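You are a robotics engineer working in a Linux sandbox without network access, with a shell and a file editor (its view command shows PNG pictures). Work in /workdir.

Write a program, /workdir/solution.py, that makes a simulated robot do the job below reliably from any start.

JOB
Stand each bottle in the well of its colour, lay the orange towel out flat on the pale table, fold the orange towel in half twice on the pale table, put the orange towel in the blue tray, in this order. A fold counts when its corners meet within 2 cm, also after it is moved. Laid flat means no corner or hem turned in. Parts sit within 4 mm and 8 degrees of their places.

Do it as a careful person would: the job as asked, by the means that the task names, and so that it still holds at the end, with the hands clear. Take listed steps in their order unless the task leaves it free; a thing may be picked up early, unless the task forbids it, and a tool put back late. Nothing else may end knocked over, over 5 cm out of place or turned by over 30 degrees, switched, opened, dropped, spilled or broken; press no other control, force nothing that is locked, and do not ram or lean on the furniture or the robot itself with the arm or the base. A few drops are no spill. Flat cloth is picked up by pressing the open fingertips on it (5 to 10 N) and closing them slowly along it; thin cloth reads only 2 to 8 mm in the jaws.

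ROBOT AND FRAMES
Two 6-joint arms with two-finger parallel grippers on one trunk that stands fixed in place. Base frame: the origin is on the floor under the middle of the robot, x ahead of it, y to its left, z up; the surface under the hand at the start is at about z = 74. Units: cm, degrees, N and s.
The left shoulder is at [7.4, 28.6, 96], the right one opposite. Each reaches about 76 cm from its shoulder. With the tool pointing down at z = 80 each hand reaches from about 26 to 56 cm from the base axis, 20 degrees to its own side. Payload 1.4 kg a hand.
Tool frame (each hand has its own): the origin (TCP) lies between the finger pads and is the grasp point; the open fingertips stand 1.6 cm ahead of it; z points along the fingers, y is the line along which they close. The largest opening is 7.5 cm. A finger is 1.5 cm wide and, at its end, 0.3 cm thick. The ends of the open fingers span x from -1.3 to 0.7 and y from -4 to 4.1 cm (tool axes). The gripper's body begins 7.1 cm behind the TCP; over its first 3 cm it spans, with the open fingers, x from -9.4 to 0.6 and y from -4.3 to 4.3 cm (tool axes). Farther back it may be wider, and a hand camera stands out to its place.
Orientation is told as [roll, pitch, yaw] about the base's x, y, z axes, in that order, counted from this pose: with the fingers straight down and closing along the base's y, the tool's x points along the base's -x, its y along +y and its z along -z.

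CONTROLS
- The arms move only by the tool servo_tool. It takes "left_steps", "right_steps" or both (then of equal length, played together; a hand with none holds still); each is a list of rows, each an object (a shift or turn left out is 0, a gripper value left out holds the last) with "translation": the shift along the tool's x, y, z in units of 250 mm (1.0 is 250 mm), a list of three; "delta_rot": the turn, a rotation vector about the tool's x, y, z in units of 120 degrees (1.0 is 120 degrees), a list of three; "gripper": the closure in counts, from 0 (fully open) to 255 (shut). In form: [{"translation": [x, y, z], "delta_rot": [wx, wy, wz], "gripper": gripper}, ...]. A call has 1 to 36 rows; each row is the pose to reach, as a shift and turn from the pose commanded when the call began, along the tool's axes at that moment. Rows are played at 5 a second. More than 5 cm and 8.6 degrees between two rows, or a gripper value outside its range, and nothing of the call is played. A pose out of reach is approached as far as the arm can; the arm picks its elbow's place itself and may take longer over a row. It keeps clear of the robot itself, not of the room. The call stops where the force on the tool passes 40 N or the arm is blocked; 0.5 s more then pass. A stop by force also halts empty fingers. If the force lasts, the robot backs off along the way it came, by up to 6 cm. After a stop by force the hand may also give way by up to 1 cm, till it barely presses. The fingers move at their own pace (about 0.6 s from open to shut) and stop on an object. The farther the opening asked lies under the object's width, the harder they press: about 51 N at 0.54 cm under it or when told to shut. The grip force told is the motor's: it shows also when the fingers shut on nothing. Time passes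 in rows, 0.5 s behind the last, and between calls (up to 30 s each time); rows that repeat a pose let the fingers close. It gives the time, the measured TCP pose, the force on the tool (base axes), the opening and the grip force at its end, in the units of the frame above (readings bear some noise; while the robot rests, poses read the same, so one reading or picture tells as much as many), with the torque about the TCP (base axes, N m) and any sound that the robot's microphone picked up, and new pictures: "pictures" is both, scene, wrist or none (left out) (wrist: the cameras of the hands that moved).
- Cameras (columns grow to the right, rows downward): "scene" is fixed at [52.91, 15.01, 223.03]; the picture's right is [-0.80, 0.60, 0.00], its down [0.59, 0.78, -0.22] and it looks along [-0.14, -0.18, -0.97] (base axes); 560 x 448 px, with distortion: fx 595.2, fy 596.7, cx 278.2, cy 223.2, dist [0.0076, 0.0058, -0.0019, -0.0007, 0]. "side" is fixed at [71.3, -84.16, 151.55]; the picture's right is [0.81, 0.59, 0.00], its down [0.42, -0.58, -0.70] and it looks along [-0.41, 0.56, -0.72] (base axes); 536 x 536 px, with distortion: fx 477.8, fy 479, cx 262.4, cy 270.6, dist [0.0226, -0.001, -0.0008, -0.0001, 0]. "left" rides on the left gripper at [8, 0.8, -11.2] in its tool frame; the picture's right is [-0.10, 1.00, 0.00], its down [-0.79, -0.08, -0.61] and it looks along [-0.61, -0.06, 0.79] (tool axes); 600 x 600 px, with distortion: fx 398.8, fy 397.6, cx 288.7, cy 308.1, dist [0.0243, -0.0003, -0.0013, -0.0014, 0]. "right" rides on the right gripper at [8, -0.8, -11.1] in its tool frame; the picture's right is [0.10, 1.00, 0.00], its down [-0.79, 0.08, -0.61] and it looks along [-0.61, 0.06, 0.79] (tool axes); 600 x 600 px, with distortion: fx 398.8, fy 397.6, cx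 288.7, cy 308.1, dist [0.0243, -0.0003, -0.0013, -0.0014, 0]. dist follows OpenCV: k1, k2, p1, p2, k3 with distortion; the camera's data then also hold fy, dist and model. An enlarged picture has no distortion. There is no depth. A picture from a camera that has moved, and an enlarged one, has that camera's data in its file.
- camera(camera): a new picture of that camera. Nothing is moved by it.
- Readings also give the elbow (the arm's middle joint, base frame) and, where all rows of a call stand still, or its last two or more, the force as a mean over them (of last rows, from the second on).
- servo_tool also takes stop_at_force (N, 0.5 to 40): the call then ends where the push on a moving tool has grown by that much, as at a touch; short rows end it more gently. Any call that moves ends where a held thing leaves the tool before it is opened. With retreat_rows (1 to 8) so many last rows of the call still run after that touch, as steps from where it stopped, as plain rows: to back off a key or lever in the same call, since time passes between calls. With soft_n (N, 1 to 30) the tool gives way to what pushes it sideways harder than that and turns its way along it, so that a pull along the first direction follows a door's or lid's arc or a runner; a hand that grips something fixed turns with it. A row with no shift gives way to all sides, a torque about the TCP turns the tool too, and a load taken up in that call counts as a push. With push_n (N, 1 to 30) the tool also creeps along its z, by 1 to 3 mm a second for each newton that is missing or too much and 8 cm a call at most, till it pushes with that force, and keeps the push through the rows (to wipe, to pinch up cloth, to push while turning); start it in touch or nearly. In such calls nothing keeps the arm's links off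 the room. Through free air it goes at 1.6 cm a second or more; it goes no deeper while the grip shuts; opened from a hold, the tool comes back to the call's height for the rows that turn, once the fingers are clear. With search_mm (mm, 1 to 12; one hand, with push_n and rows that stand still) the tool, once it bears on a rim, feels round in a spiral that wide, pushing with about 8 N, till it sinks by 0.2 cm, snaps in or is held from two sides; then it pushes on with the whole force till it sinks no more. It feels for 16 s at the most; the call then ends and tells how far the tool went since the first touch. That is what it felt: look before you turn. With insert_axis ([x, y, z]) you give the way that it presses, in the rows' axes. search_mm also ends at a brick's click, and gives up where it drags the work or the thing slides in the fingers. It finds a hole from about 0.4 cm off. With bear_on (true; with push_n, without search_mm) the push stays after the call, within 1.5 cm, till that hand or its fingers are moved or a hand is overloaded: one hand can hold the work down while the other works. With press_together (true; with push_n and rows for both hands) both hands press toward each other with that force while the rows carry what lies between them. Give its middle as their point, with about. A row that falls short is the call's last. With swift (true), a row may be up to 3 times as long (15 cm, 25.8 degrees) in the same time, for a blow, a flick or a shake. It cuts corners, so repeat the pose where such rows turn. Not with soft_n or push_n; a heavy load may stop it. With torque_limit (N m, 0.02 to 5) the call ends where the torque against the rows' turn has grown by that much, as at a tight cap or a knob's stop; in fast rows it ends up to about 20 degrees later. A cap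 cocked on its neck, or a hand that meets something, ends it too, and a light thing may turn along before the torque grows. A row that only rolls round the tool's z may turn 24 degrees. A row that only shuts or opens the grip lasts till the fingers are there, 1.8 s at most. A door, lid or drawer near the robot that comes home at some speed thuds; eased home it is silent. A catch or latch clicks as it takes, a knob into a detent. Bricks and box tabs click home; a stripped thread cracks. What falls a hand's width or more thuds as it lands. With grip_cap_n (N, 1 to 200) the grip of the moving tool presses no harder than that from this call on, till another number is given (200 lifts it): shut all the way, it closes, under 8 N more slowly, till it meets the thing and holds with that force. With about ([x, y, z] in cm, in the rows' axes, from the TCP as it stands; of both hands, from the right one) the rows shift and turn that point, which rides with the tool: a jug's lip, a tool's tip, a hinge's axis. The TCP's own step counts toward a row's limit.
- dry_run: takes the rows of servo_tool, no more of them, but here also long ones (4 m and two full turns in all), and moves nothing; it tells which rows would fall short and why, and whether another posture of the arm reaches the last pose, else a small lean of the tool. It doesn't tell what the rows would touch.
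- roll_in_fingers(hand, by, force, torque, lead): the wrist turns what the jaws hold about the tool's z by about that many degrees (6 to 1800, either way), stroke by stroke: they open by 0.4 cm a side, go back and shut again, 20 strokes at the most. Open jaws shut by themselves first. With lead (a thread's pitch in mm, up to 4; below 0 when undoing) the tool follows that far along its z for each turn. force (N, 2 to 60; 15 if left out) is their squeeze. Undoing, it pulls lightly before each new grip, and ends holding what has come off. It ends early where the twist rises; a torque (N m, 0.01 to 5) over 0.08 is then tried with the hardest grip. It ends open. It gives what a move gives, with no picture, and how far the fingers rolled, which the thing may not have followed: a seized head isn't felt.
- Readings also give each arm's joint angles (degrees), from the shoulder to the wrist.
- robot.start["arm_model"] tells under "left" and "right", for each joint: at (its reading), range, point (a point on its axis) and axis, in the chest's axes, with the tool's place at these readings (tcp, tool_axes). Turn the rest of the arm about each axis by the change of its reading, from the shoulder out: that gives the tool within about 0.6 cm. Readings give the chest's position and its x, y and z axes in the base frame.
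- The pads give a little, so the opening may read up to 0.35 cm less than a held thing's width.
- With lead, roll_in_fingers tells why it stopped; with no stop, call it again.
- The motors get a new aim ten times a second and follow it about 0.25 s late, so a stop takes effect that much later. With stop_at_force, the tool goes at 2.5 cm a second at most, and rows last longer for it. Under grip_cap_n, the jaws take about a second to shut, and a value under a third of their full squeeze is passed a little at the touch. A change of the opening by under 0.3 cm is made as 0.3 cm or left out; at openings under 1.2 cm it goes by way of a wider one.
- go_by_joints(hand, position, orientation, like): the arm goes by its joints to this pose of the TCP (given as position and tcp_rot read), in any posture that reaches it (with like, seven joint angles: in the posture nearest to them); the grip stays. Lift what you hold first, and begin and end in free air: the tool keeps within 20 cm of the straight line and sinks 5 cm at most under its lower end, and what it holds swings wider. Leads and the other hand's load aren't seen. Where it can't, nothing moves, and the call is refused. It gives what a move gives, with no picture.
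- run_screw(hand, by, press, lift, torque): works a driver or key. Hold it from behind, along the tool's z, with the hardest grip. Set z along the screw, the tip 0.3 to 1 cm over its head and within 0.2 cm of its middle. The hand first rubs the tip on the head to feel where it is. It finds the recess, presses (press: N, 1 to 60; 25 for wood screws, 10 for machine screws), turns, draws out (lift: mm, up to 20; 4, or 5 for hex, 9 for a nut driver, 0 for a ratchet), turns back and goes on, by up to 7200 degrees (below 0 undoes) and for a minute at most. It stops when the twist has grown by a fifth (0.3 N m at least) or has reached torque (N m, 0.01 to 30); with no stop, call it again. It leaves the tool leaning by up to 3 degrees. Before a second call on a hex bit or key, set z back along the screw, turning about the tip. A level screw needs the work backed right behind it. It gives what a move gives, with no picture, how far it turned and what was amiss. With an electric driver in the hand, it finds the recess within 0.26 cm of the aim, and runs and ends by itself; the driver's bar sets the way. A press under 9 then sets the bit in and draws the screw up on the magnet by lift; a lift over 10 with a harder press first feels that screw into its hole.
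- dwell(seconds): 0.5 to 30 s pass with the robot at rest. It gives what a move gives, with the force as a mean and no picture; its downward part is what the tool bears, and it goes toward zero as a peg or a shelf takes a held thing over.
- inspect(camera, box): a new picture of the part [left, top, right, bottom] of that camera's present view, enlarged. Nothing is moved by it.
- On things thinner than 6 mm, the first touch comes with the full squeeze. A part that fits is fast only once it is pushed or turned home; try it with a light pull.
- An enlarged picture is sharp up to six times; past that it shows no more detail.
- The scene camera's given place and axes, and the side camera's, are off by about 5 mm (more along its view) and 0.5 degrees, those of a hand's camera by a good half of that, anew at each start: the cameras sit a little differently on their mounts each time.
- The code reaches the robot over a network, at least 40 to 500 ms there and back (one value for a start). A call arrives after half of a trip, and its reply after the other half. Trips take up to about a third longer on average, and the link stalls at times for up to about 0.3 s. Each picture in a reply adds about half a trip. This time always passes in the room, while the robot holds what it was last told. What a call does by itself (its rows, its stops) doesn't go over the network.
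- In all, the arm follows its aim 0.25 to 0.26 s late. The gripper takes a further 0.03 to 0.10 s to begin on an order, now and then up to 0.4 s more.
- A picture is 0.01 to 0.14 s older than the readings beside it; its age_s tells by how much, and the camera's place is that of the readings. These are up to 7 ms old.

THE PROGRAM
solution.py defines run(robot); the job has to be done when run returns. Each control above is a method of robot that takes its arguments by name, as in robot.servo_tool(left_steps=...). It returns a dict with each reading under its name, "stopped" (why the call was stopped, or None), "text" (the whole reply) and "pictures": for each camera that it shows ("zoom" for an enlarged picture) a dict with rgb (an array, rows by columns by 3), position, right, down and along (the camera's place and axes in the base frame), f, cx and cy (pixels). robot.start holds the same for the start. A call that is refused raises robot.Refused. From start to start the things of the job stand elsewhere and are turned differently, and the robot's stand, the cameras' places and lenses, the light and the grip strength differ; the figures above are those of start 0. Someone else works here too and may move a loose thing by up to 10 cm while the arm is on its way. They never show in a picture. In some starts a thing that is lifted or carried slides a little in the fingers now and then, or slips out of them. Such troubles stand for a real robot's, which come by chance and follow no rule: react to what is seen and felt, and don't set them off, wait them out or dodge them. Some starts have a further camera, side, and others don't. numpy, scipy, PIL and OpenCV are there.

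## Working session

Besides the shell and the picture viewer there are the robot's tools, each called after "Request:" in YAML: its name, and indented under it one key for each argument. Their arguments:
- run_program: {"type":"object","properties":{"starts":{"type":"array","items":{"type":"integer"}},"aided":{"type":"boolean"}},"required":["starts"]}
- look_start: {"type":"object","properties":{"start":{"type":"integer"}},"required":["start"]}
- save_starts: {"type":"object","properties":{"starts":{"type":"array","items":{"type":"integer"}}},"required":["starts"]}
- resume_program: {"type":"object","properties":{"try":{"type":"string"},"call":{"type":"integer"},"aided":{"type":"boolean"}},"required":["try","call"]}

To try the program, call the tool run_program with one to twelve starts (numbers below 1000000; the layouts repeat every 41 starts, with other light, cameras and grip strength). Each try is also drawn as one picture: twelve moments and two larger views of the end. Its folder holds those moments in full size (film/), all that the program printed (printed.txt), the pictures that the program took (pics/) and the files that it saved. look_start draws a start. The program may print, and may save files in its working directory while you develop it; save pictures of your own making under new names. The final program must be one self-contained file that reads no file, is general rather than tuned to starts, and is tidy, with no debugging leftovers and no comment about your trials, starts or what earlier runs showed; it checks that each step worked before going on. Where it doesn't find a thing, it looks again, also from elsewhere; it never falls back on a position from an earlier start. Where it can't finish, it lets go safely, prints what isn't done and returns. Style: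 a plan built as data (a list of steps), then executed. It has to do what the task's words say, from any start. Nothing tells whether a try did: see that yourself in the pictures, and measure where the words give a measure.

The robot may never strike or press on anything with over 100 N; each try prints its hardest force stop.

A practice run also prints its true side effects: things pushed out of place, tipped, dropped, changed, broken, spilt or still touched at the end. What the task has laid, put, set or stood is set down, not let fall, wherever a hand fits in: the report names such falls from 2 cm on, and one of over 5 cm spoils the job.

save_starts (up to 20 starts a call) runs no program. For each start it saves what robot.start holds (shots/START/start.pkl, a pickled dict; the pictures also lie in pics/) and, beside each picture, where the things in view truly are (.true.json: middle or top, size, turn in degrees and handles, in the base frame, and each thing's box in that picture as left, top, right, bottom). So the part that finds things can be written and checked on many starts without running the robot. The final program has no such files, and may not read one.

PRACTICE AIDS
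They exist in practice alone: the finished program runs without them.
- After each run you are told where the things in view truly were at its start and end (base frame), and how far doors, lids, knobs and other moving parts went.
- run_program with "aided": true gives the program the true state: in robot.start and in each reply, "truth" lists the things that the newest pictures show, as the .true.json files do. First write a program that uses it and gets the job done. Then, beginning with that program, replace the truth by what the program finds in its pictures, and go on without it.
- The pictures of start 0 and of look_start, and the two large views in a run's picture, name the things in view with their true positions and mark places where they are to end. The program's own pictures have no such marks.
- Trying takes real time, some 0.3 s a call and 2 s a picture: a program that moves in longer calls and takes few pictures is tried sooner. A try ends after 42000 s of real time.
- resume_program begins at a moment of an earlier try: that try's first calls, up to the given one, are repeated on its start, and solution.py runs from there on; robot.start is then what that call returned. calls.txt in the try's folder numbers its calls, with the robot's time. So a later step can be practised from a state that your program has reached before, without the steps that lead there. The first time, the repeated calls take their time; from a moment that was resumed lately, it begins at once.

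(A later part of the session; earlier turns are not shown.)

```bash
cd /workdir && printf '\n\n' >> src/p8_towel.py && python3 - <<'E'
s=open('/tmp/e.py').read()
i=s.index("fn('p8_towel','put_in_tray'")
exec("import sys;sys.path.insert(0,'/workdir/dev')\nfrom ed import *\n"+s[i:])
sub('p8_towel','edge_between(*edge), 6, 0, [','edge_between(*edge), 6, [')
sub('p1_base','''        self.balance = {camera: np.ones(3) for camera in ("scene", *HANDS)}
''','''        self.balance = {camera: np.ones(3) for camera in ("scene", *HANDS)}
        # How often in a row the robot has declined a pose that the arm model allows.
        self.declined = 0
''')
sub('p2_reach','''    slack = rig.arms[hand].slack(poses)
    cost =''','''    slack = rig.arms[hand].slack(poses) - 2 * rig.declined
    if rig.declined:
        obstacles = obstacles + [OWN_BODY[0]._replace(rounding=1.5 + 0.7 * rig.declined)]
    cost =''')
sub('p9_job','''        for action in (step.act, step.recover, step.recover, step.recover):
            try:
                action(rig, room)
                break
            except (Trouble, ValueError, cv2.error) as trouble:
                print(f"{step.name}: {trouble}")
                dbg("TROUBLE", trouble, "" if isinstance(trouble, Trouble) else traceback.format_exc())  #dbg
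    return True''','''        mishap, declined, rig.declined = attempt(rig, room, step.name, step.act), rig.declined, 0
        for _ in range(3):
            if not mishap or not attempt(rig, room, step.name, step.recover):
                break
        rig.declined = declined + 1 if mishap == OUT_OF_REACH else 0
    return True''')
sub('p9_job','''def carry_out(rig''','''def attempt(rig, room, name, action):
    """Run an action; gives what went wrong, if anything did."""
    try:
        action(rig, room)
    except (Trouble, ValueError, cv2.error) as trouble:
        print(f"{name}: {trouble}")
        dbg("TROUBLE", trouble, "" if isinstance(trouble, Trouble) else traceback.format_exc())  #dbg
        return str(trouble)
    return None


def carry_out(rig''')
E
grep -n "OUT_OF_REACH =" src/*.py
cat > dev/w2.py <<'E'
# offline: tray fetch, put, return
import sys,time,os; sys.path.insert(0,'/workdir/dev');os.chdir('/tmp')
from b1 import *
def sheet(pose,l,w):
    r=placed(pose,rectangle(l,w));P=np.vstack([np.linspace(a,b,int(norm(a-b)*4),endpoint=False) for a,b in zip(r,np.roll(r,-1,0))]);return Outline(P,np.ones(len(P),bool))
sol.VERBOSE=os.environ.get("V")
sol.survey_towel=lambda rig,room,h=0:(raise_hands(rig,room.obstacles()),clear_view(rig,WORK_AREA.points(),room.obstacles()))
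sol.confirm_towel=lambda *a:0;sol.survey_tray=lambda *a:0
_dbg=sol.dbg
def dbg2(*a):
    _dbg(*a)
    if a[0] in('tray way','tray grip','fetch','take corners'): out.append(a[0][-4:]+' '+' '.join('%.1f'%x if i==0 or a[0]=='tray way' and i>2 else '%d'%x for i,x in enumerate(a[1:]) if isinstance(x,(float,np.floating))))
    if a[0]=='  carry' and a[2]>6: out.append('carry %.1f'%a[2])
sol.dbg=dbg2;sol.PICS=False;sol._true_towel=lambda:''
for s in map(int,sys.argv[1:]):
    room=true_room(s);room.bottles={c:room.over_well(c,-WELL_DEPTH) for c in COLOURS};F=Fake(s);rig=Rig(F)
    room.tray=frame(room.tray.p,(bearing(room.tray.R[:,0])+90)%180-90);out=[];t0=time.time()
    def do(n,f):
        out.append('|')
        try: sol.survey_towel(rig,room);f()
        except Trouble as e: out.append('!!'+n+str(e))
    room.towel=sheet(frame(at_height(common.truth(s)['orange towel']['centre'],74),0),20,20)
    by=0 if spare_room(room,room.tray)>3.6 else next((by for by in (3, 4.5, 6, 7.5, 9) if spare_room(room, tray_aside(room,by)) > 4.3), 10)
    if by: g=tray_aside(room,by);do('push',lambda:move_tray(rig,room,g));room.tray=g
    gap,lane=plan_lane(room.obstacles())
    room.towel=sheet(Pose(placed(lane,[float(os.environ.get('X',27)),0,0]),lane.R),11.2,29.4);F.hold=1
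    g=before_towel(room);do('fetch',lambda:fetch_tray(rig,room));room.tray=g;out[:]=[o for i,o in enumerate(out) if not(o.startswith(' way') and i+1<len(out) and out[i+1].startswith('etch'))]
    do('put',lambda:put_in_tray(rig,room));room.towel=sheet(over_tray(g),11.2,29.4)
    if room.tray_home: do('back',lambda:move_tray(rig,room,room.tray_home))
    print(s,by,lane.p[:2].round(),bearing(lane.R[:,0]).round(),*out,'%.0fs %.0fcpu'%(F.t,time.time()-t0),flush=True)
E
python3 dev/build.py all && export OMP_NUM_THREADS=1 OPENBLAS_NUM_THREADS=1 && (python3 dev/w2.py $(seq 0 14) > /tmp/a.txt 2>&1 & python3 dev/w2.py $(seq 15 29) > /tmp/b.txt 2>&1; wait); cat /tmp/a.txt /tmp/b.txt | cut -c1-260
```

```text
src/p1_base.py:367:OUT_OF_REACH = "out of reach"
2744 lines
0 0 [ 24. -11.] 4.0 | etch 1.9  way 1.4 0 0 1.0 2.4 12.5 0.0 grip 0.2 5 1 0 0 | ners 2.2 |  way 0.2 3 0 0.0 4.7 13.4 0.0 grip 0.2 5 1 0 0 66s 2cpu
1 0 [ 23. -14.] 0.0 | etch 1.6  way 0.7 -3 -6 1.0 2.1 15.7 0.0 grip 0.0 0 1 0 0 | ners 3.1 |  way 0.0 0 0 0.0 6.5 15.6 0.0 grip 0.0 0 1 0 0 65s 2cpu
2 0 [ 24. -13.] -4.0 | etch 2.0  way 0.7 -6 0 1.0 3.0 13.2 0.0 grip 0.6 5 1 0 8 | ners 3.8 |  way 0.0 0 0 0.0 5.2 16.7 0.0 grip 0.6 5 1 0 8 60s 2cpu
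3 0 [ 24. -16.] -4.0 | etch 2.9  way 0.6 -9 -3 1.0 2.9 14.8 0.0 grip 3.7 0 1 0 16 | ners 7.5 carry 12.5 |  way 0.0 0 0 0.0 4.6 17.1 0.0 grip 3.7 0 1 0 16 67s 2cpu
4 0 [ 23. -12.] 0.0 | etch 1.2  way 0.3 -3 -3 1.0 2.6 15.7 0.0 grip 0.6 5 1 0 8 | ners 3.1 |  way 0.0 0 0 0.0 6.2 16.2 0.0 grip 0.6 5 1 0 8 67s 2cpu
5 6 [ 23. -15.] 0.0 |  way 0.0 0 0 0.0 4.4 23.2 0.0 grip 0.0 0 1 0 0 | etch 2.5  way 0.7 -3 -6 1.0 2.1 15.6 -1.4 grip 0.0 0 1 0 0 | ners 3.3 |  way 0.0 0 0 0.0 6.5 15.4 0.0 grip 0.0 0 1 0 0 79s 3cpu
6 4.5 [24. -6.] -4.0 |  way 0.0 0 0 0.0 5.1 25.1 0.0 grip 0.2 -5 1 0 0 | etch 1.1  way 0.5 -6 -3 1.0 2.3 15.9 0.0 grip 5.6 5 1 0 8 | ners 2.6 |  way 0.0 0 0 0.0 5.9 17.1 0.0 grip inf -10 1 0 -24 !!backthe tray's wall is out of reach 61s 3cpu
7 0 [ 23. -11.] 0.0 | etch 1.3  way 0.4 -3 0 1.0 2.3 14.1 0.0 grip 0.2 5 1 0 0 | ners 3.1 |  way 0.0 0 0 0.0 6.1 14.8 0.0 grip 0.2 5 1 0 0 61s 2cpu
8 10 [ 24. -18.] 4.0 |  way 0.0 0 0 0.0 6.1 20.3 0.0 grip 0.0 0 1 0 0 | etch 3.7  way 0.3 -3 -3 1.0 2.5 15.7 0.0 grip 0.0 0 1 0 0 | ners 4.7 |  way 0.0 0 0 0.0 5.5 14.8 0.0 grip 0.0 0 1 0 0 77s 3cpu
9 0 [ 23. -18.] 0.0 | etch 3.4  way 1.4 -3 0 1.0 2.8 12.5 0.0 grip 0.0 0 1 0 0 | ners 6.1 carry 7.0 carry 9.2 |  way 0.0 3 0 0.0 6.2 16.2 0.0 grip 0.0 0 1 0 0 64s 2cpu
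10 0 [ 23. -10.] 0.0 | etch 1.2  way 0.4 -6 0 1.0 3.0 13.7 0.0 grip 0.3 5 1 0 0 | ners 2.3 |  way 0.0 0 0 0.0 6.2 16.1 0.0 grip 0.3 5 1 0 0 63s 2cpu
11 0 [ 23. -15.] 0.0 | etch 1.6  way 0.5 -6 -6 1.0 2.6 15.6 0.0 grip 0.0 0 1 0 0 | ners 3.2 |  way 0.0 0 0 0.0 6.1 16.9 0.0 grip 0.0 0 1 0 0 66s 2cpu
12 6 [ 24. -12.] -4.0 |  way 6.2 0 0 0.0 0.7 16.0 0.0 grip 0.0 0 -1 0 0 | etch 1.8  way 0.5 -3 0 1.0 2.8 13.4 0.0 grip 0.2 5 1 0 0 | ners 3.8 |  way 0.0 0 0 0.0 4.9 15.9 0.0 grip 0.2 5 1 0 0 69s 3cpu
13 0 [ 24. -12.] -4.0 | etch 3.2  way 1.5 -3 -6 1.0 2.0 15.3 -2.6 grip 0.2 5 1 0 0 | ners 3.8 |  way 0.0 0 0 0.0 5.5 15.9 0.0 grip 0.2 5 1 0 0 64s 2cpu
14 6 [ 23. -13.] 0.0 |  way 0.0 0 0 0.0 4.1 18.7 0.0 grip 0.0 0 -1 0 0 | etch 1.9  way 0.9 -3 0 1.0 2.7 12.9 -0.1 grip 0.2 5 1 0 0 | ners 3.1 |  way 0.0 0 0 0.0 5.1 14.2 0.0 grip 0.2 5 1 0 0 69s 2cpu
15 0 [ 23. -12.] 0.0 | etch 2.4  way 1.5 0 -6 1.0 1.8 13.7 -2.1 grip 0.2 5 1 0 0 | ners 3.1 |  way 0.0 3 0 0.0 6.5 15.7 0.0 grip 0.2 5 1 0 0 64s 2cpu
16 0 [23. -6.] 0.0 | etch 0.7  way 0.4 -6 0 1.0 3.0 14.4 0.0 grip 3.7 10 1 0 16 | ners 1.9 |  way 0.0 0 0 0.0 7.1 16.7 0.0 grip 3.7 10 1 0 16 63s 2cpu
17 0 [23. -5.] 0.0 | etch 0.8  way 0.4 -3 0 1.0 3.0 13.5 0.0 grip 1.9 10 1 0 8 | ners 1.9 |  way 0.0 0 0 0.0 6.3 14.6 0.0 grip 1.9 10 1 0 8 64s 2cpu
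18 0 [ 23. -16.] 0.0 | etch 2.5  way 0.7 -3 -6 1.0 2.4 15.9 -1.3 grip 0.0 0 1 0 0 | ners 6.0 carry 7.8 |  way 0.0 0 0 0.0 6.4 16.0 0.0 grip 0.0 0 1 0 0 73s 2cpu
19 0 [23. -4.] 0.0 | etch 0.7  way 0.4 -6 0 1.0 3.0 14.4 0.0 grip 5.5 10 1 0 16 | ners 1.9 |  way 0.0 0 0 0.0 9.4 17.0 0.0 grip 5.5 10 1 0 16 62s 2cpu
20 6 [ 23. -16.] 0.0 |  way 0.0 0 0 0.0 6.4 23.2 0.0 grip 0.0 0 1 0 0 | etch 3.6  way 1.1 -3 -3 1.0 1.9 14.9 -1.9 grip 0.0 0 1 0 0 | ners 6.0 carry 7.8 |  way 0.0 0 0 0.0 5.3 15.3 0.0 grip 0.0 0 1 0 0 78s 3cpu
21 0 [23. -8.] 0.0 | etch 2.5  way 2.1 0 -9 1.0 1.6 14.6 -1.5 grip 0.4 5 1 0 0 | ners 1.9 |  way 0.0 3 0 0.0 6.0 16.1 0.0 grip 0.4 5 1 0 0 66s 2cpu
22 0 [ 23. -13.] 0.0 | etch 1.3  way 0.4 -6 0 1.0 2.4 15.2 0.0 grip 2.0 5 1 0 16 | ners 3.1 |  way 0.0 0 0 0.0 6.1 17.3 0.0 grip 2.0 5 1 0 16 63s 2cpu
23 0 [ 24. -20.] -4.0 | etch 3.6  way 0.3 -3 -3 1.0 2.4 14.9 0.0 grip 0.0 0 1 0 0 | ners 8.6 carry 12.5 |  way 0.0 0 0 0.0 6.4 15.8 0.0 grip 0.0 0 1 0 0 59s 2cpu
24 4.5 [ 23. -19.] 0.0 |  way 0.0 0 0 0.0 6.9 27.6 0.0 grip 0.0 0 1 0 0 | etch 4.4  way 0.8 -6 -3 1.0 2.3 14.3 -1.6 grip 0.0 0 1 0 0 | ners 6.9 carry 7.0 carry 9.2 |  way 0.0 0 0 0.0 7.6 16.5 0.0 grip 0.0 0 1 0 0 79s 3cpu
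25 0 [23. -8.] 0.0 | etch 0.9  way 0.6 -3 -6 1.0 2.5 16.0 -1.0 grip 0.7 5 1 0 0 | ners 1.9 |  way 0.0 0 0 0.0 6.3 16.2 0.0 grip 0.7 5 1 0 0 62s 2cpu
26 3 [ 23. -13.] 0.0 |  way 32.1 0 0 0.0 -1.5 13.5 0.0 grip 0.0 0 -1 0 0 | etch 2.0  way 1.1 0 -3 1.0 2.0 12.7 0.0 grip 0.2 5 1 0 0 | ners 3.1 |  way 0.0 3 0 0.0 5.0 14.5 0.0 grip 0.2 5 1 0 0 74s 3cpu
27 4.5 [25. -4.] -8.0 |  way 0.0 0 0 0.0 2.5 16.1 0.0 grip 0.0 0 1 0 0 | etch 1.5  way 0.5 -3 -3 1.0 2.2 14.0 0.0 grip 2.9 10 1 0 0 | ners 2.8 |  way 0.0 0 0 0.0 5.0 16.3 0.0 grip 5.9 5 1 0 -8 82s 3cpu
28 0 [23. -8.] 0.0 | etch 2.4  way 2.0 0 -9 1.0 1.6 14.6 -2.6 grip 0.5 5 1 0 -8 | ners 1.9 |  way 0.0 3 0 0.0 6.1 16.2 0.0 grip 0.5 5 1 0 -8 62s 2cpu
29 7.5 [ 24. -14.] 4.0 |  way 0.0 0 0 0.0 11.5 19.8 0.0 grip 0.0 0 1 0 0 | etch 1.9  way 0.3 -3 0 1.0 2.9 13.8 0.0 grip 0.0 0 1 0 0 | ners 3.3 |  way 0.0 0 0 0.0 5.8 14.4 0.0 grip 0.0 0 1 0 0 77s 3cpu
```

```bash
cd /workdir && cat > /tmp/e.py <<'E'
import sys;sys.path.insert(0,'/workdir/dev')
from ed import *
sub('p8_towel','''    """Grip a long wall of the tray, and slide the tray over the table to its goal."""''','''    """Grip a long wall of the tray, and slide the tray to its goal, or as far as the wrist can turn."""''')
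sub('p8_towel','''    cost = ((lean / 15) ** 2 + (along / 10) ** 2 + np.maximum(5 - cloth, 0) ** 2
            + awkwardness(rig, hand, ways, obstacles, 5.0).max(1)
            + awkwardness(rig, hand, aloft(chosen(ways, np.s_[:, [0, -1]])), obstacles, 5.0).max(1))
    k = cost.argmin(); dbg("tray grip", cost[k], along[k], side[k], yaw[k], lean[k])  #dbg
    if np.isinf(cost.min()):
        raise Trouble("the tray's wall is out of reach")
    start, *way = (chosen(ways, (cost.argmin(), k)) for k in range(len(frames.p)))
''','''    cost = np.maximum.accumulate(sum(awkwardness(rig, hand, poses, obstacles, 5.0)
                                     for poses in (ways, aloft(ways))), 1)
    cost += ((lean / 15) ** 2 + (along / 10) ** 2 + np.maximum(5 - cloth, 0) ** 2)[:, None]
    cost += np.r_[[np.inf] * 5, np.arange(14, 7, -1), 0]
    best, last = np.unravel_index(cost.argmin(), cost.shape)
    dbg("tray grip", cost.min(), along[best], side[best], yaw[best], lean[best], float(last))  #dbg
    if np.isinf(cost.min()):
        raise Trouble("the tray's wall is out of reach")
    start, *way = (chosen(ways, (best, k)) for k in range(last + 1))
''')
sub('p8_towel','''[TUNE["aside"], 0, 0]''','''[TUNE["aside"] + 1, 0, 0]''')
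E
python3 /tmp/e.py; cat src/pv.py; cat dev/mkvar.py; sed -n '/^def aloft/,+2p' src/p5_bottles.py; sed -n '/^def at_height/,+3p' src/p1_base.py
python3 dev/build.py all && export OMP_NUM_THREADS=1 OPENBLAS_NUM_THREADS=1 && (python3 dev/w2.py 3 6 16 19  > /tmp/a.txt 2>&1 & python3 dev/w2.py 23 27 9 17 > /tmp/b.txt 2>&1; wait); cat /tmp/a.txt /tmp/b.txt | cut -c1-260
```

```text
CAP=600
_fold_over=fold_over
def fold_over(rig,room,fold):
    global PICS
    PICS=fold.layers>1
    _fold_over(rig,room,fold)
_flatten=flatten_towel
def flatten_towel(rig,room):
    global PICS
    PICS=False
    _flatten(rig,room)
#!/usr/bin/env python3
# mkvar.py 'python list of (starts, dict)' -> src/var.py
import sys,pickle
V={}
for starts,d in eval(sys.argv[1]):
    for s in starts:
        st=pickle.load(open(f'/workdir/shots/{s}/start.pkl','rb'))
        V.setdefault(tuple(round(float(v),1) for v in st['left_position']),{}).update(d)
open('/workdir/src/var.py','w').write('''
VAR=%r
_run3=run
def run(robot):
    TUNE.update(min(VAR.items(),key=lambda kv:norm(np.array(kv[0])-robot.start['left_position']))[1]);dbg('VARIANT',TUNE)
    for n,k in (('FIRST_FOLD','1'),('SECOND_FOLD','2')): globals()[n]=globals()[n]._replace(**{a[:-1]:v for a,v in TUNE.items() if a[-1]==k})
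    _run3(robot)
'''%V);print(len(V))
def aloft(pose):
    return Pose(at_height(pose.p, TRAVEL_Z + 2.5), pose.R)

def at_height(p, z):
    p = np.asarray(p, float)
    return np.stack([p[..., 0], p[..., 1], 0 * p[..., 0] + z], -1)

2746 lines
3 0 [ 24. -16.] -4.0 | etch 2.9  way 0.6 -9 -3 1.0 2.9 14.8 0.0 grip 3.2 -5 1 0 0 12 | ners 7.5 |  way 0.0 0 0 0.0 4.6 17.1 0.0 grip 3.2 -5 1 0 0 12 67s 2cpu
6 4.5 [24. -6.] -4.0 |  way 0.0 0 0 0.0 5.1 25.1 0.0 grip 0.2 -5 1 0 0 12 | etch 1.1  way 0.5 -6 -3 1.0 2.3 15.9 0.0 grip 5.3 10 1 0 16 12 | ners 2.6 |  way 0.0 0 0 0.0 5.9 17.1 0.0 grip 12.7 -5 1 180 0 7 78s 3cpu
16 0 [23. -6.] 0.0 | etch 0.7  way 0.4 -6 0 1.0 3.0 14.4 0.0 grip 3.7 10 1 0 16 12 | ners 1.9 |  way 0.0 0 0 0.0 7.1 16.7 0.0 grip 3.7 10 1 0 16 12 63s 2cpu
19 0 [23. -4.] 0.0 | etch 0.7  way 0.4 -6 0 1.0 3.0 14.4 0.0 grip 5.5 10 1 0 16 12 | ners 1.9 |  way 0.0 0 0 0.0 9.4 17.0 0.0 grip 5.5 10 1 0 16 12 62s 2cpu
23 0 [ 24. -20.] -4.0 | etch 3.6  way 0.3 -3 -3 1.0 2.4 14.9 0.0 grip 0.0 0 1 0 0 12 | ners 8.6 |  way 0.0 0 0 0.0 6.4 15.8 0.0 grip 0.0 0 1 0 0 12 59s 2cpu
27 4.5 [25. -4.] -8.0 |  way 0.0 0 0 0.0 2.5 16.1 0.0 grip 0.0 0 1 0 0 12 | etch 1.5  way 0.5 -3 -3 1.0 2.2 14.0 0.0 grip 2.9 10 1 0 0 12 | ners 2.8 |  way 0.0 0 0 0.0 5.0 16.3 0.0 grip 5.2 5 1 0 -8 12 82s 3cpu
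9 0 [ 23. -18.] 0.0 | etch 3.4  way 1.4 -3 0 1.0 2.8 12.5 0.0 grip 0.0 0 1 0 0 12 | ners 6.1 carry 6.9 |  way 0.0 3 0 0.0 6.2 16.2 0.0 grip 0.0 0 1 0 0 12 64s 2cpu
17 0 [23. -5.] 0.0 | etch 0.8  way 0.4 -3 0 1.0 3.0 13.5 0.0 grip 1.9 10 1 0 8 12 | ners 1.9 |  way 0.0 0 0 0.0 6.3 14.6 0.0 grip 1.9 10 1 0 8 12 64s 2cpu
```

```bash
cd /workdir && grep -n -B7 "TROUBLE stopped in row 3" runs/079_start7/log.txt | cut -c1-420; grep -h "passed its limit" runs/07[1-9]*/log.txt | grep " mv " | sed 's/.*mv \(.\) tip \(\[[^]]*\]\).*limit at \([0-9]*\) N.*/\1 \2 \3/' | sort -k1,1 | uniq | awk '{print}' | head -40; grep -c "" runs/079_start12/log.txt; grep -E "STEP|TROUBLE|MISHAP|TOWEL area|tip (left|right)" runs/079_start12/log.txt | cut -c1-150 | head -50
```

```text
393-[196 423s] TOWEL area 477.18 at [ 45.37 -10.09] 33.87 sides [11.27 29.47 24.87 21.72] ragged 2.22 flaws [0.4, 11.8, 24.2, 9.5, 4.7]
394-[196 423s]       TRUE [ 50.  -12.8  74.8  49.1 -18.2  74.6  45.1  -2.9  75.2  28.3 -10.4  74.3] top 78.8 open 0.37 gaps03,12,01,23 [21.83 15.81  5.47 18.4 ]
395-[196 423s] TOP 0.92 [0.43 0.39] [0.33 0.26] [0.16 0.42] [0.78 0.51] 4 0.9
396-[196 423s] CYCLE hem35 0.35 1.0 139.76 [ 0.24  0.55 -0.8 ]
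397-[197 430s]    mv r tip [ 31.93 -11.27  89.25] err [-0.03  0.16  0.  ] 0.31 F [ 0.3 -1.2 -1.4] w 6.96   ['stops so far: 2, the hardest at 44 N']
398-[198 431s]    mv r tip [ 31.99 -11.25  79.23] err [0.04 0.19 0.2 ] 0.36 F [-0.3  1.1  2.5] w 6.96   ['stops so far: 2, the hardest at 44 N']
399-[199 433s]    mv r tip [ 31.92 -11.17  76.36] err [0.02 0.29 2.32] 0.51 F [-2.4 -0.4  3.9] w 6.95  stopped in row 3 (right hand): the force on the tool passed its limit at 98 N (the readings are from after the stop); the commanded pose is now the measured one ['stops so far: 3, the hardest at 98 N']
400:[199 433s] TROUBLE stopped in row 3 (right hand): the force on the tool passed its limit at 98 N (the readings are from after the stop); the commanded pose is now the measured one
l [25.35  1.42 77.35] 40
l [32.84  0.81 74.77] 43
l [53.28  1.26 75.22] 40
l [53.7   0.93 75.81] 40
l [54.62  2.29 76.34] 40
r [ 25.15 -21.26  74.2 ] 44
r [ 25.5  -10.71  74.9 ] 43
r [ 25.71 -23.46  77.25] 40
r [ 25.72 -15.94  74.38] 44
r [ 26.04 -17.    74.8 ] 51
r [ 26.4  -18.53  74.74] 40
r [ 26.5  -15.03  74.65] 44
r [ 26.65 -21.48  74.54] 48
r [ 26.73 -18.37  74.55] 42
r [ 26.74 -20.65  74.37] 54
r [ 26.82 -12.27  75.12] 43
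r [ 27.33 -20.95  74.55] 48
r [ 28.07 -18.19  74.97] 40
r [ 28.45 -17.68  75.62] 40
r [ 28.58 -17.62  74.85] 44
r [ 31.92 -11.17  76.36] 98
r [ 33.03 -26.37  75.67] 43
r [ 55.51 -24.62  76.39] 40
r [ 55.62 -24.61  76.51] 40
r [ 57.35 -24.24  77.45] 40
282
[0 0s] STEP calibrate the arms and the cameras 1
[21 28s] STEP find the bottles' holder 1
[24 31s] STEP find the towel and the tray 1
[27 38s] TOWEL area 347.95 at [ 42.21 -18.9 ] -37.89 sides [17.49 17.65 10.66 19.97] ragged 4.63 flaws [11.2, 6.9, 5.6, 292.1, 31.4, 25.1, 14.7, 20.7,
[27 38s] STEP make room for the towel 1
[37 56s] TOWEL area 368.6 at [ 41.66 -19.31] 28.12 sides [15.18 19.43 14.93 18.53] ragged 5.06 flaws [44.6, 5.2, 9.6, 292.9, 30.1, 23.8, 15.3, 7.2, 2.
[37 56s] STEP lay the towel out flat 1
[37 56s] tip right [ 36.94 -27.05  75.4 ] 83 0.06
[78 156s] TROUBLE the left hand missed the hanging towel's end 
[86 179s] TOWEL area 234.84 at [ 53.44 -12.33] 18.31 sides [15.86 10.88 12.97 17.61] ragged 4.87 flaws [2.3, 5.4, 2.9, 50.5, 8.4, 0.9, 8.6, 26.1, 0.9]
[86 179s] STEP lay the towel out flat 2
[86 179s] tip left [46.07 -8.54 75.4 ] -12 1.37
[112 252s] tip right [ 49.04 -22.04  75.4 ] 148 0.52
[135 318s] TROUBLE no tip of the towel is in reach 
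[142 327s] TOWEL area 581.07 at [ 44.27 -11.77] 33.96 sides [ 9.88 39.19 10.98 33.94] ragged 7.04 flaws [2.2, 4.9, 10.4, 15.0, 5.2, 15.5]
[142 327s] STEP lay the towel out flat 3
[142 327s] tip left [ 31.84 -24.2   75.4 ] 42 inf
[142 327s] tip left [ 31.49 -23.45  75.4 ] 83 inf
[142 327s] tip left [ 32.64 -24.72  75.4 ] 0 inf
[142 327s] tip left [ 31.23 -23.91  75.4 ] 120 inf
[142 327s] tip left [ 32.87 -22.7   75.4 ] -6 inf
[142 327s] tip right [ 31.84 -24.2   75.4 ] 42 0.24
[166 398s] TROUBLE no tip of the towel is in reach 
[173 407s] TOWEL area 559.73 at [ 44.71 -13.74] 38.26 sides [ 9.08 40.38 11.63 33.99] ragged 6.56 flaws [0.4, 4.7, 9.5, 7.9, 3.7, 19.1]
[173 407s] STEP lay the towel out flat 4
```

```bash
cd /workdir && grep -h -B2 -E "limit at (5[0-9]|48) N" runs/07[1-9]*/log.txt | cut -c1-250 | head -24; sed -n '/^\[112 252s\] tip right/,/TROUBLE no tip/p' runs/079_start12/log.txt | grep -v " mv " | cut -c1-200 | head -40; sed -n '/^def tip_over/,/^def lift_edge/p' src/p8_towel.py | tail -n +15
```

```text
[266 500s]    mv r tip [ 26.88 -20.87  75.2 ] err [-0.02 -0.08  0.18] 0.09 F [-0.5  0.8  0.9] w 6.73   
[267 504s]    mv l tip [32.49 -5.12 74.63] err [ 0.25 -0.48 -0.01] 1.14 F [-3.8  2.2  8.2] w 0.87 {'push_n': 6, 'insert_axis': [0.40412208123248855, -0.11320321376790672, 0.9076730555948763]}  
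[268 506s]    mv r tip [ 26.74 -20.65  74.37] err [-3.46  0.66 -0.25] 1.39 F [-1.1 -0.5  1.4] w 6.68 {'push_n': 6, 'insert_axis': [-0.40412208123248855, -0.11320321376790672, 0.9076730555948763]} stopped in row 6 (right hand): the force on the tool p
--
[133 274s]    mv r tip [ 26.05 -17.36  74.94] err [-0.12  0.12  0.1 ] 0.37 F [-1.  -0.9  4.9] w 6.72   
[134 278s]    mv l tip [29.68 -3.41 75.2 ] err [-0.09 -0.66  0.85] 1.89 F [-3.8  2.6  8.8] w 0.81 {'push_n': 6, 'insert_axis': [0.49314280076861566, -0.16504760586067765, 0.8541483863180589]}  
[135 280s]    mv r tip [ 26.04 -17.    74.8 ] err [-3.41  0.51  0.48] 2.93 F [ 0.3 -1.2  2.5] w 4.02 {'push_n': 6, 'insert_axis': [-0.4011584946832499, -0.16504760586067768, 0.9010167312226381]} stopped in row 10 (right hand): the force on the tool p
--
[118 253s]    mv r tip [ 26.8  -21.62  75.12] err [-0.1   0.02  0.27] 0.44 F [-0.5  0.3  1.8] w 6.72   
[119 257s]    mv l tip [31.72 -4.78 74.43] err [-0.07  0.27  0.28] 0.62 F [-3.8  2.3  9.7] w 0.88 {'push_n': 6, 'insert_axis': [0.20506030704481662, -0.16504760586067763, 0.9647328947819411]}  
[120 259s]    mv r tip [ 26.65 -21.48  74.54] err [-3.54  0.61  0.28] 1.52 F [ 0.9  0.2 -1.1] w 6.72 {'push_n': 6, 'insert_axis': [-0.4011584946832499, -0.16504760586067768, 0.9010167312226381]} stopped in row 5 (right hand): the force on the tool pa
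--
[133 279s]    mv r tip [ 27.48 -21.07  74.89] err [ 0.14 -0.05 -0.01] 0.63 F [ 0.2 -0.2  1.5] w 6.73   ['stops so far: 1, the hardest at 48 N']
[134 283s]    mv l tip [32.11 -5.28 74.62] err [ 0.07 -0.33  0.48] 0.55 F [-4.6 -0.5 13. ] w 0.97 {'push_n': 6, 'insert_axis': [0.20506030704481662, -0.16504760586067763, 0.9647328947819411]}  ['stops so far: 1, the hardest at 48 N']
[135 285s]    mv r tip [ 27.33 -20.95  74.55] err [-3.31  0.5   0.24] 1.19 F [-0.4 -0.4  1.5] w 6.73 {'push_n': 6, 'insert_axis': [-0.49314280076861566, -0.16504760586067765, 0.8541483863180589]} stopped in row 4 (right hand): the force on the tool p
[112 252s] tip right [ 49.04 -22.04  75.4 ] 148 0.52
[116 264s] dragged [array([ 1.52,  0.08, -1.18])]
[117 265s]   carry [('r', array([ 38.76,  -7.92, 108.84]), array([-0.,  0., 15.]))] 0.62
[117 265s]   carry [('r', array([ 38.76,  -7.92, 141.  ]), array([15.,  0., 15.]))] 0.89
[118 270s] level pose left [39.1  -7.91 92.21] -60.0 72.0 0.0 0.2
[120 274s] lowest [ -4.05  -1.46 -52.7 ] 0.02 [ 0.34 -0.93 -0.14]
[120 274s]       TRUE [ 49.2  -7.7  99.   35.4  -7.1  88.7  41.2 -14.  118.4  39.   -8.4 141.3] top 141.7 open 0.14 gaps03,12,01,23 [10.22  9.01 13.81  6.02]
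[120 274s] level pose left [35.04 -9.37 88.51] -110.0 72.0 0.0 1.41
[122 278s] lowest [ -4.72   0.44 -52.26] 0.16 [-0.4  -0.91  0.04]
[122 278s]       TRUE [ 48.9  -8.   98.9  35.9  -6.7  88.7  41.  -14.  118.4  39.   -8.4 141.3] top 141.7 open 0.14 gaps03,12,01,23 [ 9.91  8.91 13.06  5.95]
[122 278s] level pose left [34.37 -7.48 90.85] -120.0 74.0 180.0 2.32
[126 291s] LENGTH 51.75
[126 291s]   carry [('l', array([40.14,  6.11, 95.93]), array([-14.,  16., -45.])), ('r', array([ 38.34, -19.53, 136.  ]), array([ -1., -15.,   0.]))] 0.83
[126 291s]   carry [('l', array([ 38.43,  10.34, 115.97]), array([-15.,   1., -15.])), ('r', array([ 35.11, -37.15, 115.97]), array([-16., -14.,  -0.]))] 0.76
[126 291s]   carry [('l', array([ 39.18,  -7.56, 136.  ]), array([-16., -14., -30.])), ('r', array([ 37.39, -33.21,  95.93]), array([ 1., 15., 15.]))] 0.83
[127 297s]   carry [('l', array([ 26.13,  -0.63, 120.5 ]), array([  3., -15., -30.])), ('r', array([ 31.94, -25.1 ,  83.  ]), array([ 0.,  0., 15.]))] 0.5
[128 300s]   carry [('l', array([ 27.63,  -0.74, 119.5 ]), array([  3., -15., -15.])), ('r', array([ 31.94, -25.1 ,  83.  ]), array([0., 0., 0.]))] 0.11
[128 300s]   carry [('l', array([ 42.59,  -1.78, 112.5 ]), array([0., 0., 0.])), ('r', array([ 31.94, -25.1 ,  83.  ]), array([0., 0., 0.]))] 0.14
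[129 304s]   carry [('l', array([ 50.57,  -2.34, 103.  ]), array([0., 0., 0.])), ('r', array([ 31.94, -25.1 ,  83.  ]), array([0., 0., 0.]))] 0.06
[129 304s]   carry [('l', array([57.56, -2.83, 92.  ]), array([0., 0., 0.])), ('r', array([ 31.94, -25.1 ,  83.  ]), array([0., 0., 0.]))] 0.04
[129 304s]   carry [('l', array([61.55, -3.11, 80.  ]), array([0., 0., 0.])), ('r', array([ 31.94, -25.1 ,  83.  ]), array([0., 0., 0.]))] 0.04
[135 318s] TROUBLE no tip of the towel is in reach 
# Speed, rest and places (ahead, height) that lay a hanging towel away from the robot. Its free end
# has to touch down slowly and at a flat angle, or the hem gets tucked under.
LAYING_AWAY = [(12, 4, [(1.5, 45.5)]), (6, 0, [(3, 44.5), (18, 37.5)]), (15, 0, [(26, 28), (33, 17), (37, 5)])]


def take_next_tip(rig, room, lane, hands, spot):
    """Let the first of these hands go, and pinch up the tip of the towel that lies near a spot."""
    let_go(rig, {hands[0]: lane.R[:, 0]}, room.obstacles())
    clear_view(rig, spot + circle(12), room.obstacles(), hands)
    room.towel = find_towel(rig.look_around(spot, 26), partial(behind_arms, rig))
    dbg_side(rig)  #dbg
    tips = [tip for tip in tips_near(room.towel, spot, 2.5) if norm(tip - spot) < 15]
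    return take_tip(rig, room, lane, hands, tips[:2])


def trail_corner(rig, room, lane, hand):
    """Trail a caught corner out and pinch it from the table, so that the towel hangs open from it."""
    hang(rig, room, lane, hand, CAUGHT)
    carry(rig, [station({hand: CAUGHT}, lane, ahead, height, 12, -150, 60, lean) for ahead, height, lean
                in ((9, 42, 45), (8, 19, 40), (19, 12, 35), (30, 3, 25))], room.obstacles(), speed=17)
    spot = at_height(rig.arms[hand].tip, TABLE_Z) + 2 * lane.R[:, 0]
    return take_next_tip(rig, room, lane, [hand, opposite(hand)], spot)


def exchange_corner(rig, room, lane, yaws, hand):
    """Lay a hand's end of the diagonal away, and take the corner beside the other end; gives its yaw."""
    pair = partial(paired, hand)
    for speed, rest, places in LAYING_AWAY:
        carry(rig, [station(yaws, lane, pair(ahead, 9), pair(height + 1, 9), 24, pair(-130, -50), 60, pair(45, 0))
                    for ahead, height in places], room.obstacles(), speed=speed, rest=rest)
    return take_next_tip(rig, room, lane, [hand], placed(lane, [8, 12 * HANDS[hand], 0]))[1]


def stretch(rig, room, lane, yaws):
    """Lift the towel and draw it taut between the hands; gives the span for that."""
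    over, slack = partial(station, yaws, lane, 12), max(0.85 * hand_span(rig), 17)
    carry(rig, [over(24, slack, -SPLAY, 60), over(42, slack, -10, 60)], room.obstacles())
    carry(rig, [over(42, 52, -35, 60)], room.obstacles(), stop_at_force=7)
    dbg("span", slack, hand_span(rig) - 0.7)  #dbg
    dbg_side(rig, 32)  #dbg
    return hand_span(rig) - 0.7


def take_short_edge(rig, room, lane):
    """Go from corner to corner of the crumpled towel, up to a short edge; gives the yaws and span.

    The hand that came second leads the next time, since its side of the towel hangs out best.
    """
    spot = placed(lane, [5, 12 * HANDS[room.lead], 0])
    tips = tips_near(room.towel, spot, 9) + list(room.towel.points[::30])
    if room.layers > 1:
        tips = tips_near(room.top, placed(fit_sheet(room.towel).pose, [11, 14, 0]), 9) + list(room.top.points[::30])
    high, yaw = take_tip(rig, room, lane, [room.lead, opposite(room.lead)], tips)
    for _ in range(5):
        low = room.lead = opposite(high)
        dbg_cap()  #dbg
        yaws = {high: yaw, low: CAUGHT}
        hang(rig, room, lane, high, yaw)
        catch_lowest(rig, room, low)
        length = hand_span(rig)
        dbg("LENGTH", length)  #dbg
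        tip_over(rig, room, lane, yaws, high)
        if length < ROUGH_DIAGONAL:
            high, yaw = trail_corner(rig, room, lane, low)
            continue
        yaws[low] = exchange_corner(rig, room, lane, yaws, low)
        span = stretch(rig, room, lane, yaws)
        if 20.5 < span < 31.5:
            return yaws, span
        if length < TRUE_DIAGONAL:
            high, yaw = low, yaws[low]
    raise Trouble("no short edge of the towel came to hand")


def shake_out(rig, room, lane, yaws, span):
    """Lay the hanging towel away from the robot, so that its free end lies open."""
    for speed, rest, places in LAYING_AWAY:
        carry(rig, [station(yaws, lane, *place, span, 0, 60) for place in places], room.obstacles(),
              speed=speed, rest=rest)
    let_go(rig, dict.fromkeys(yaws, -lane.R[:, 0]), room.obstacles())


def hand_span(rig):
    return norm(rig.arms["left"].tip - rig.arms["right"].tip)


def lift_edge(rig, room, lane, corners):
```

```bash
cd /workdir && python3 - <<'E'
import sys;sys.path.insert(0,'/workdir/dev')
from ed import *
sub('p7_cloth','for z in (2.5, 1, 0)]','for z in (2.8, 1.6, 0.9, 0.4, 0)]')
E
cat > src/pv.py <<'E'
CAP=700
_put=put_in_tray
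def put_in_tray(rig,room):
    global PICS
    PICS=True
    try: _put(rig,room)
    finally: PICS=False
E
python3 dev/mkvar.py '[([1,13,11,12],dict(aside=0)),([10,3,6,5],dict(aside=1.8)),([2,9,4,7],dict(aside=3.2))]' && python3 dev/build.py pv var
```

```text
12
2759 lines
```

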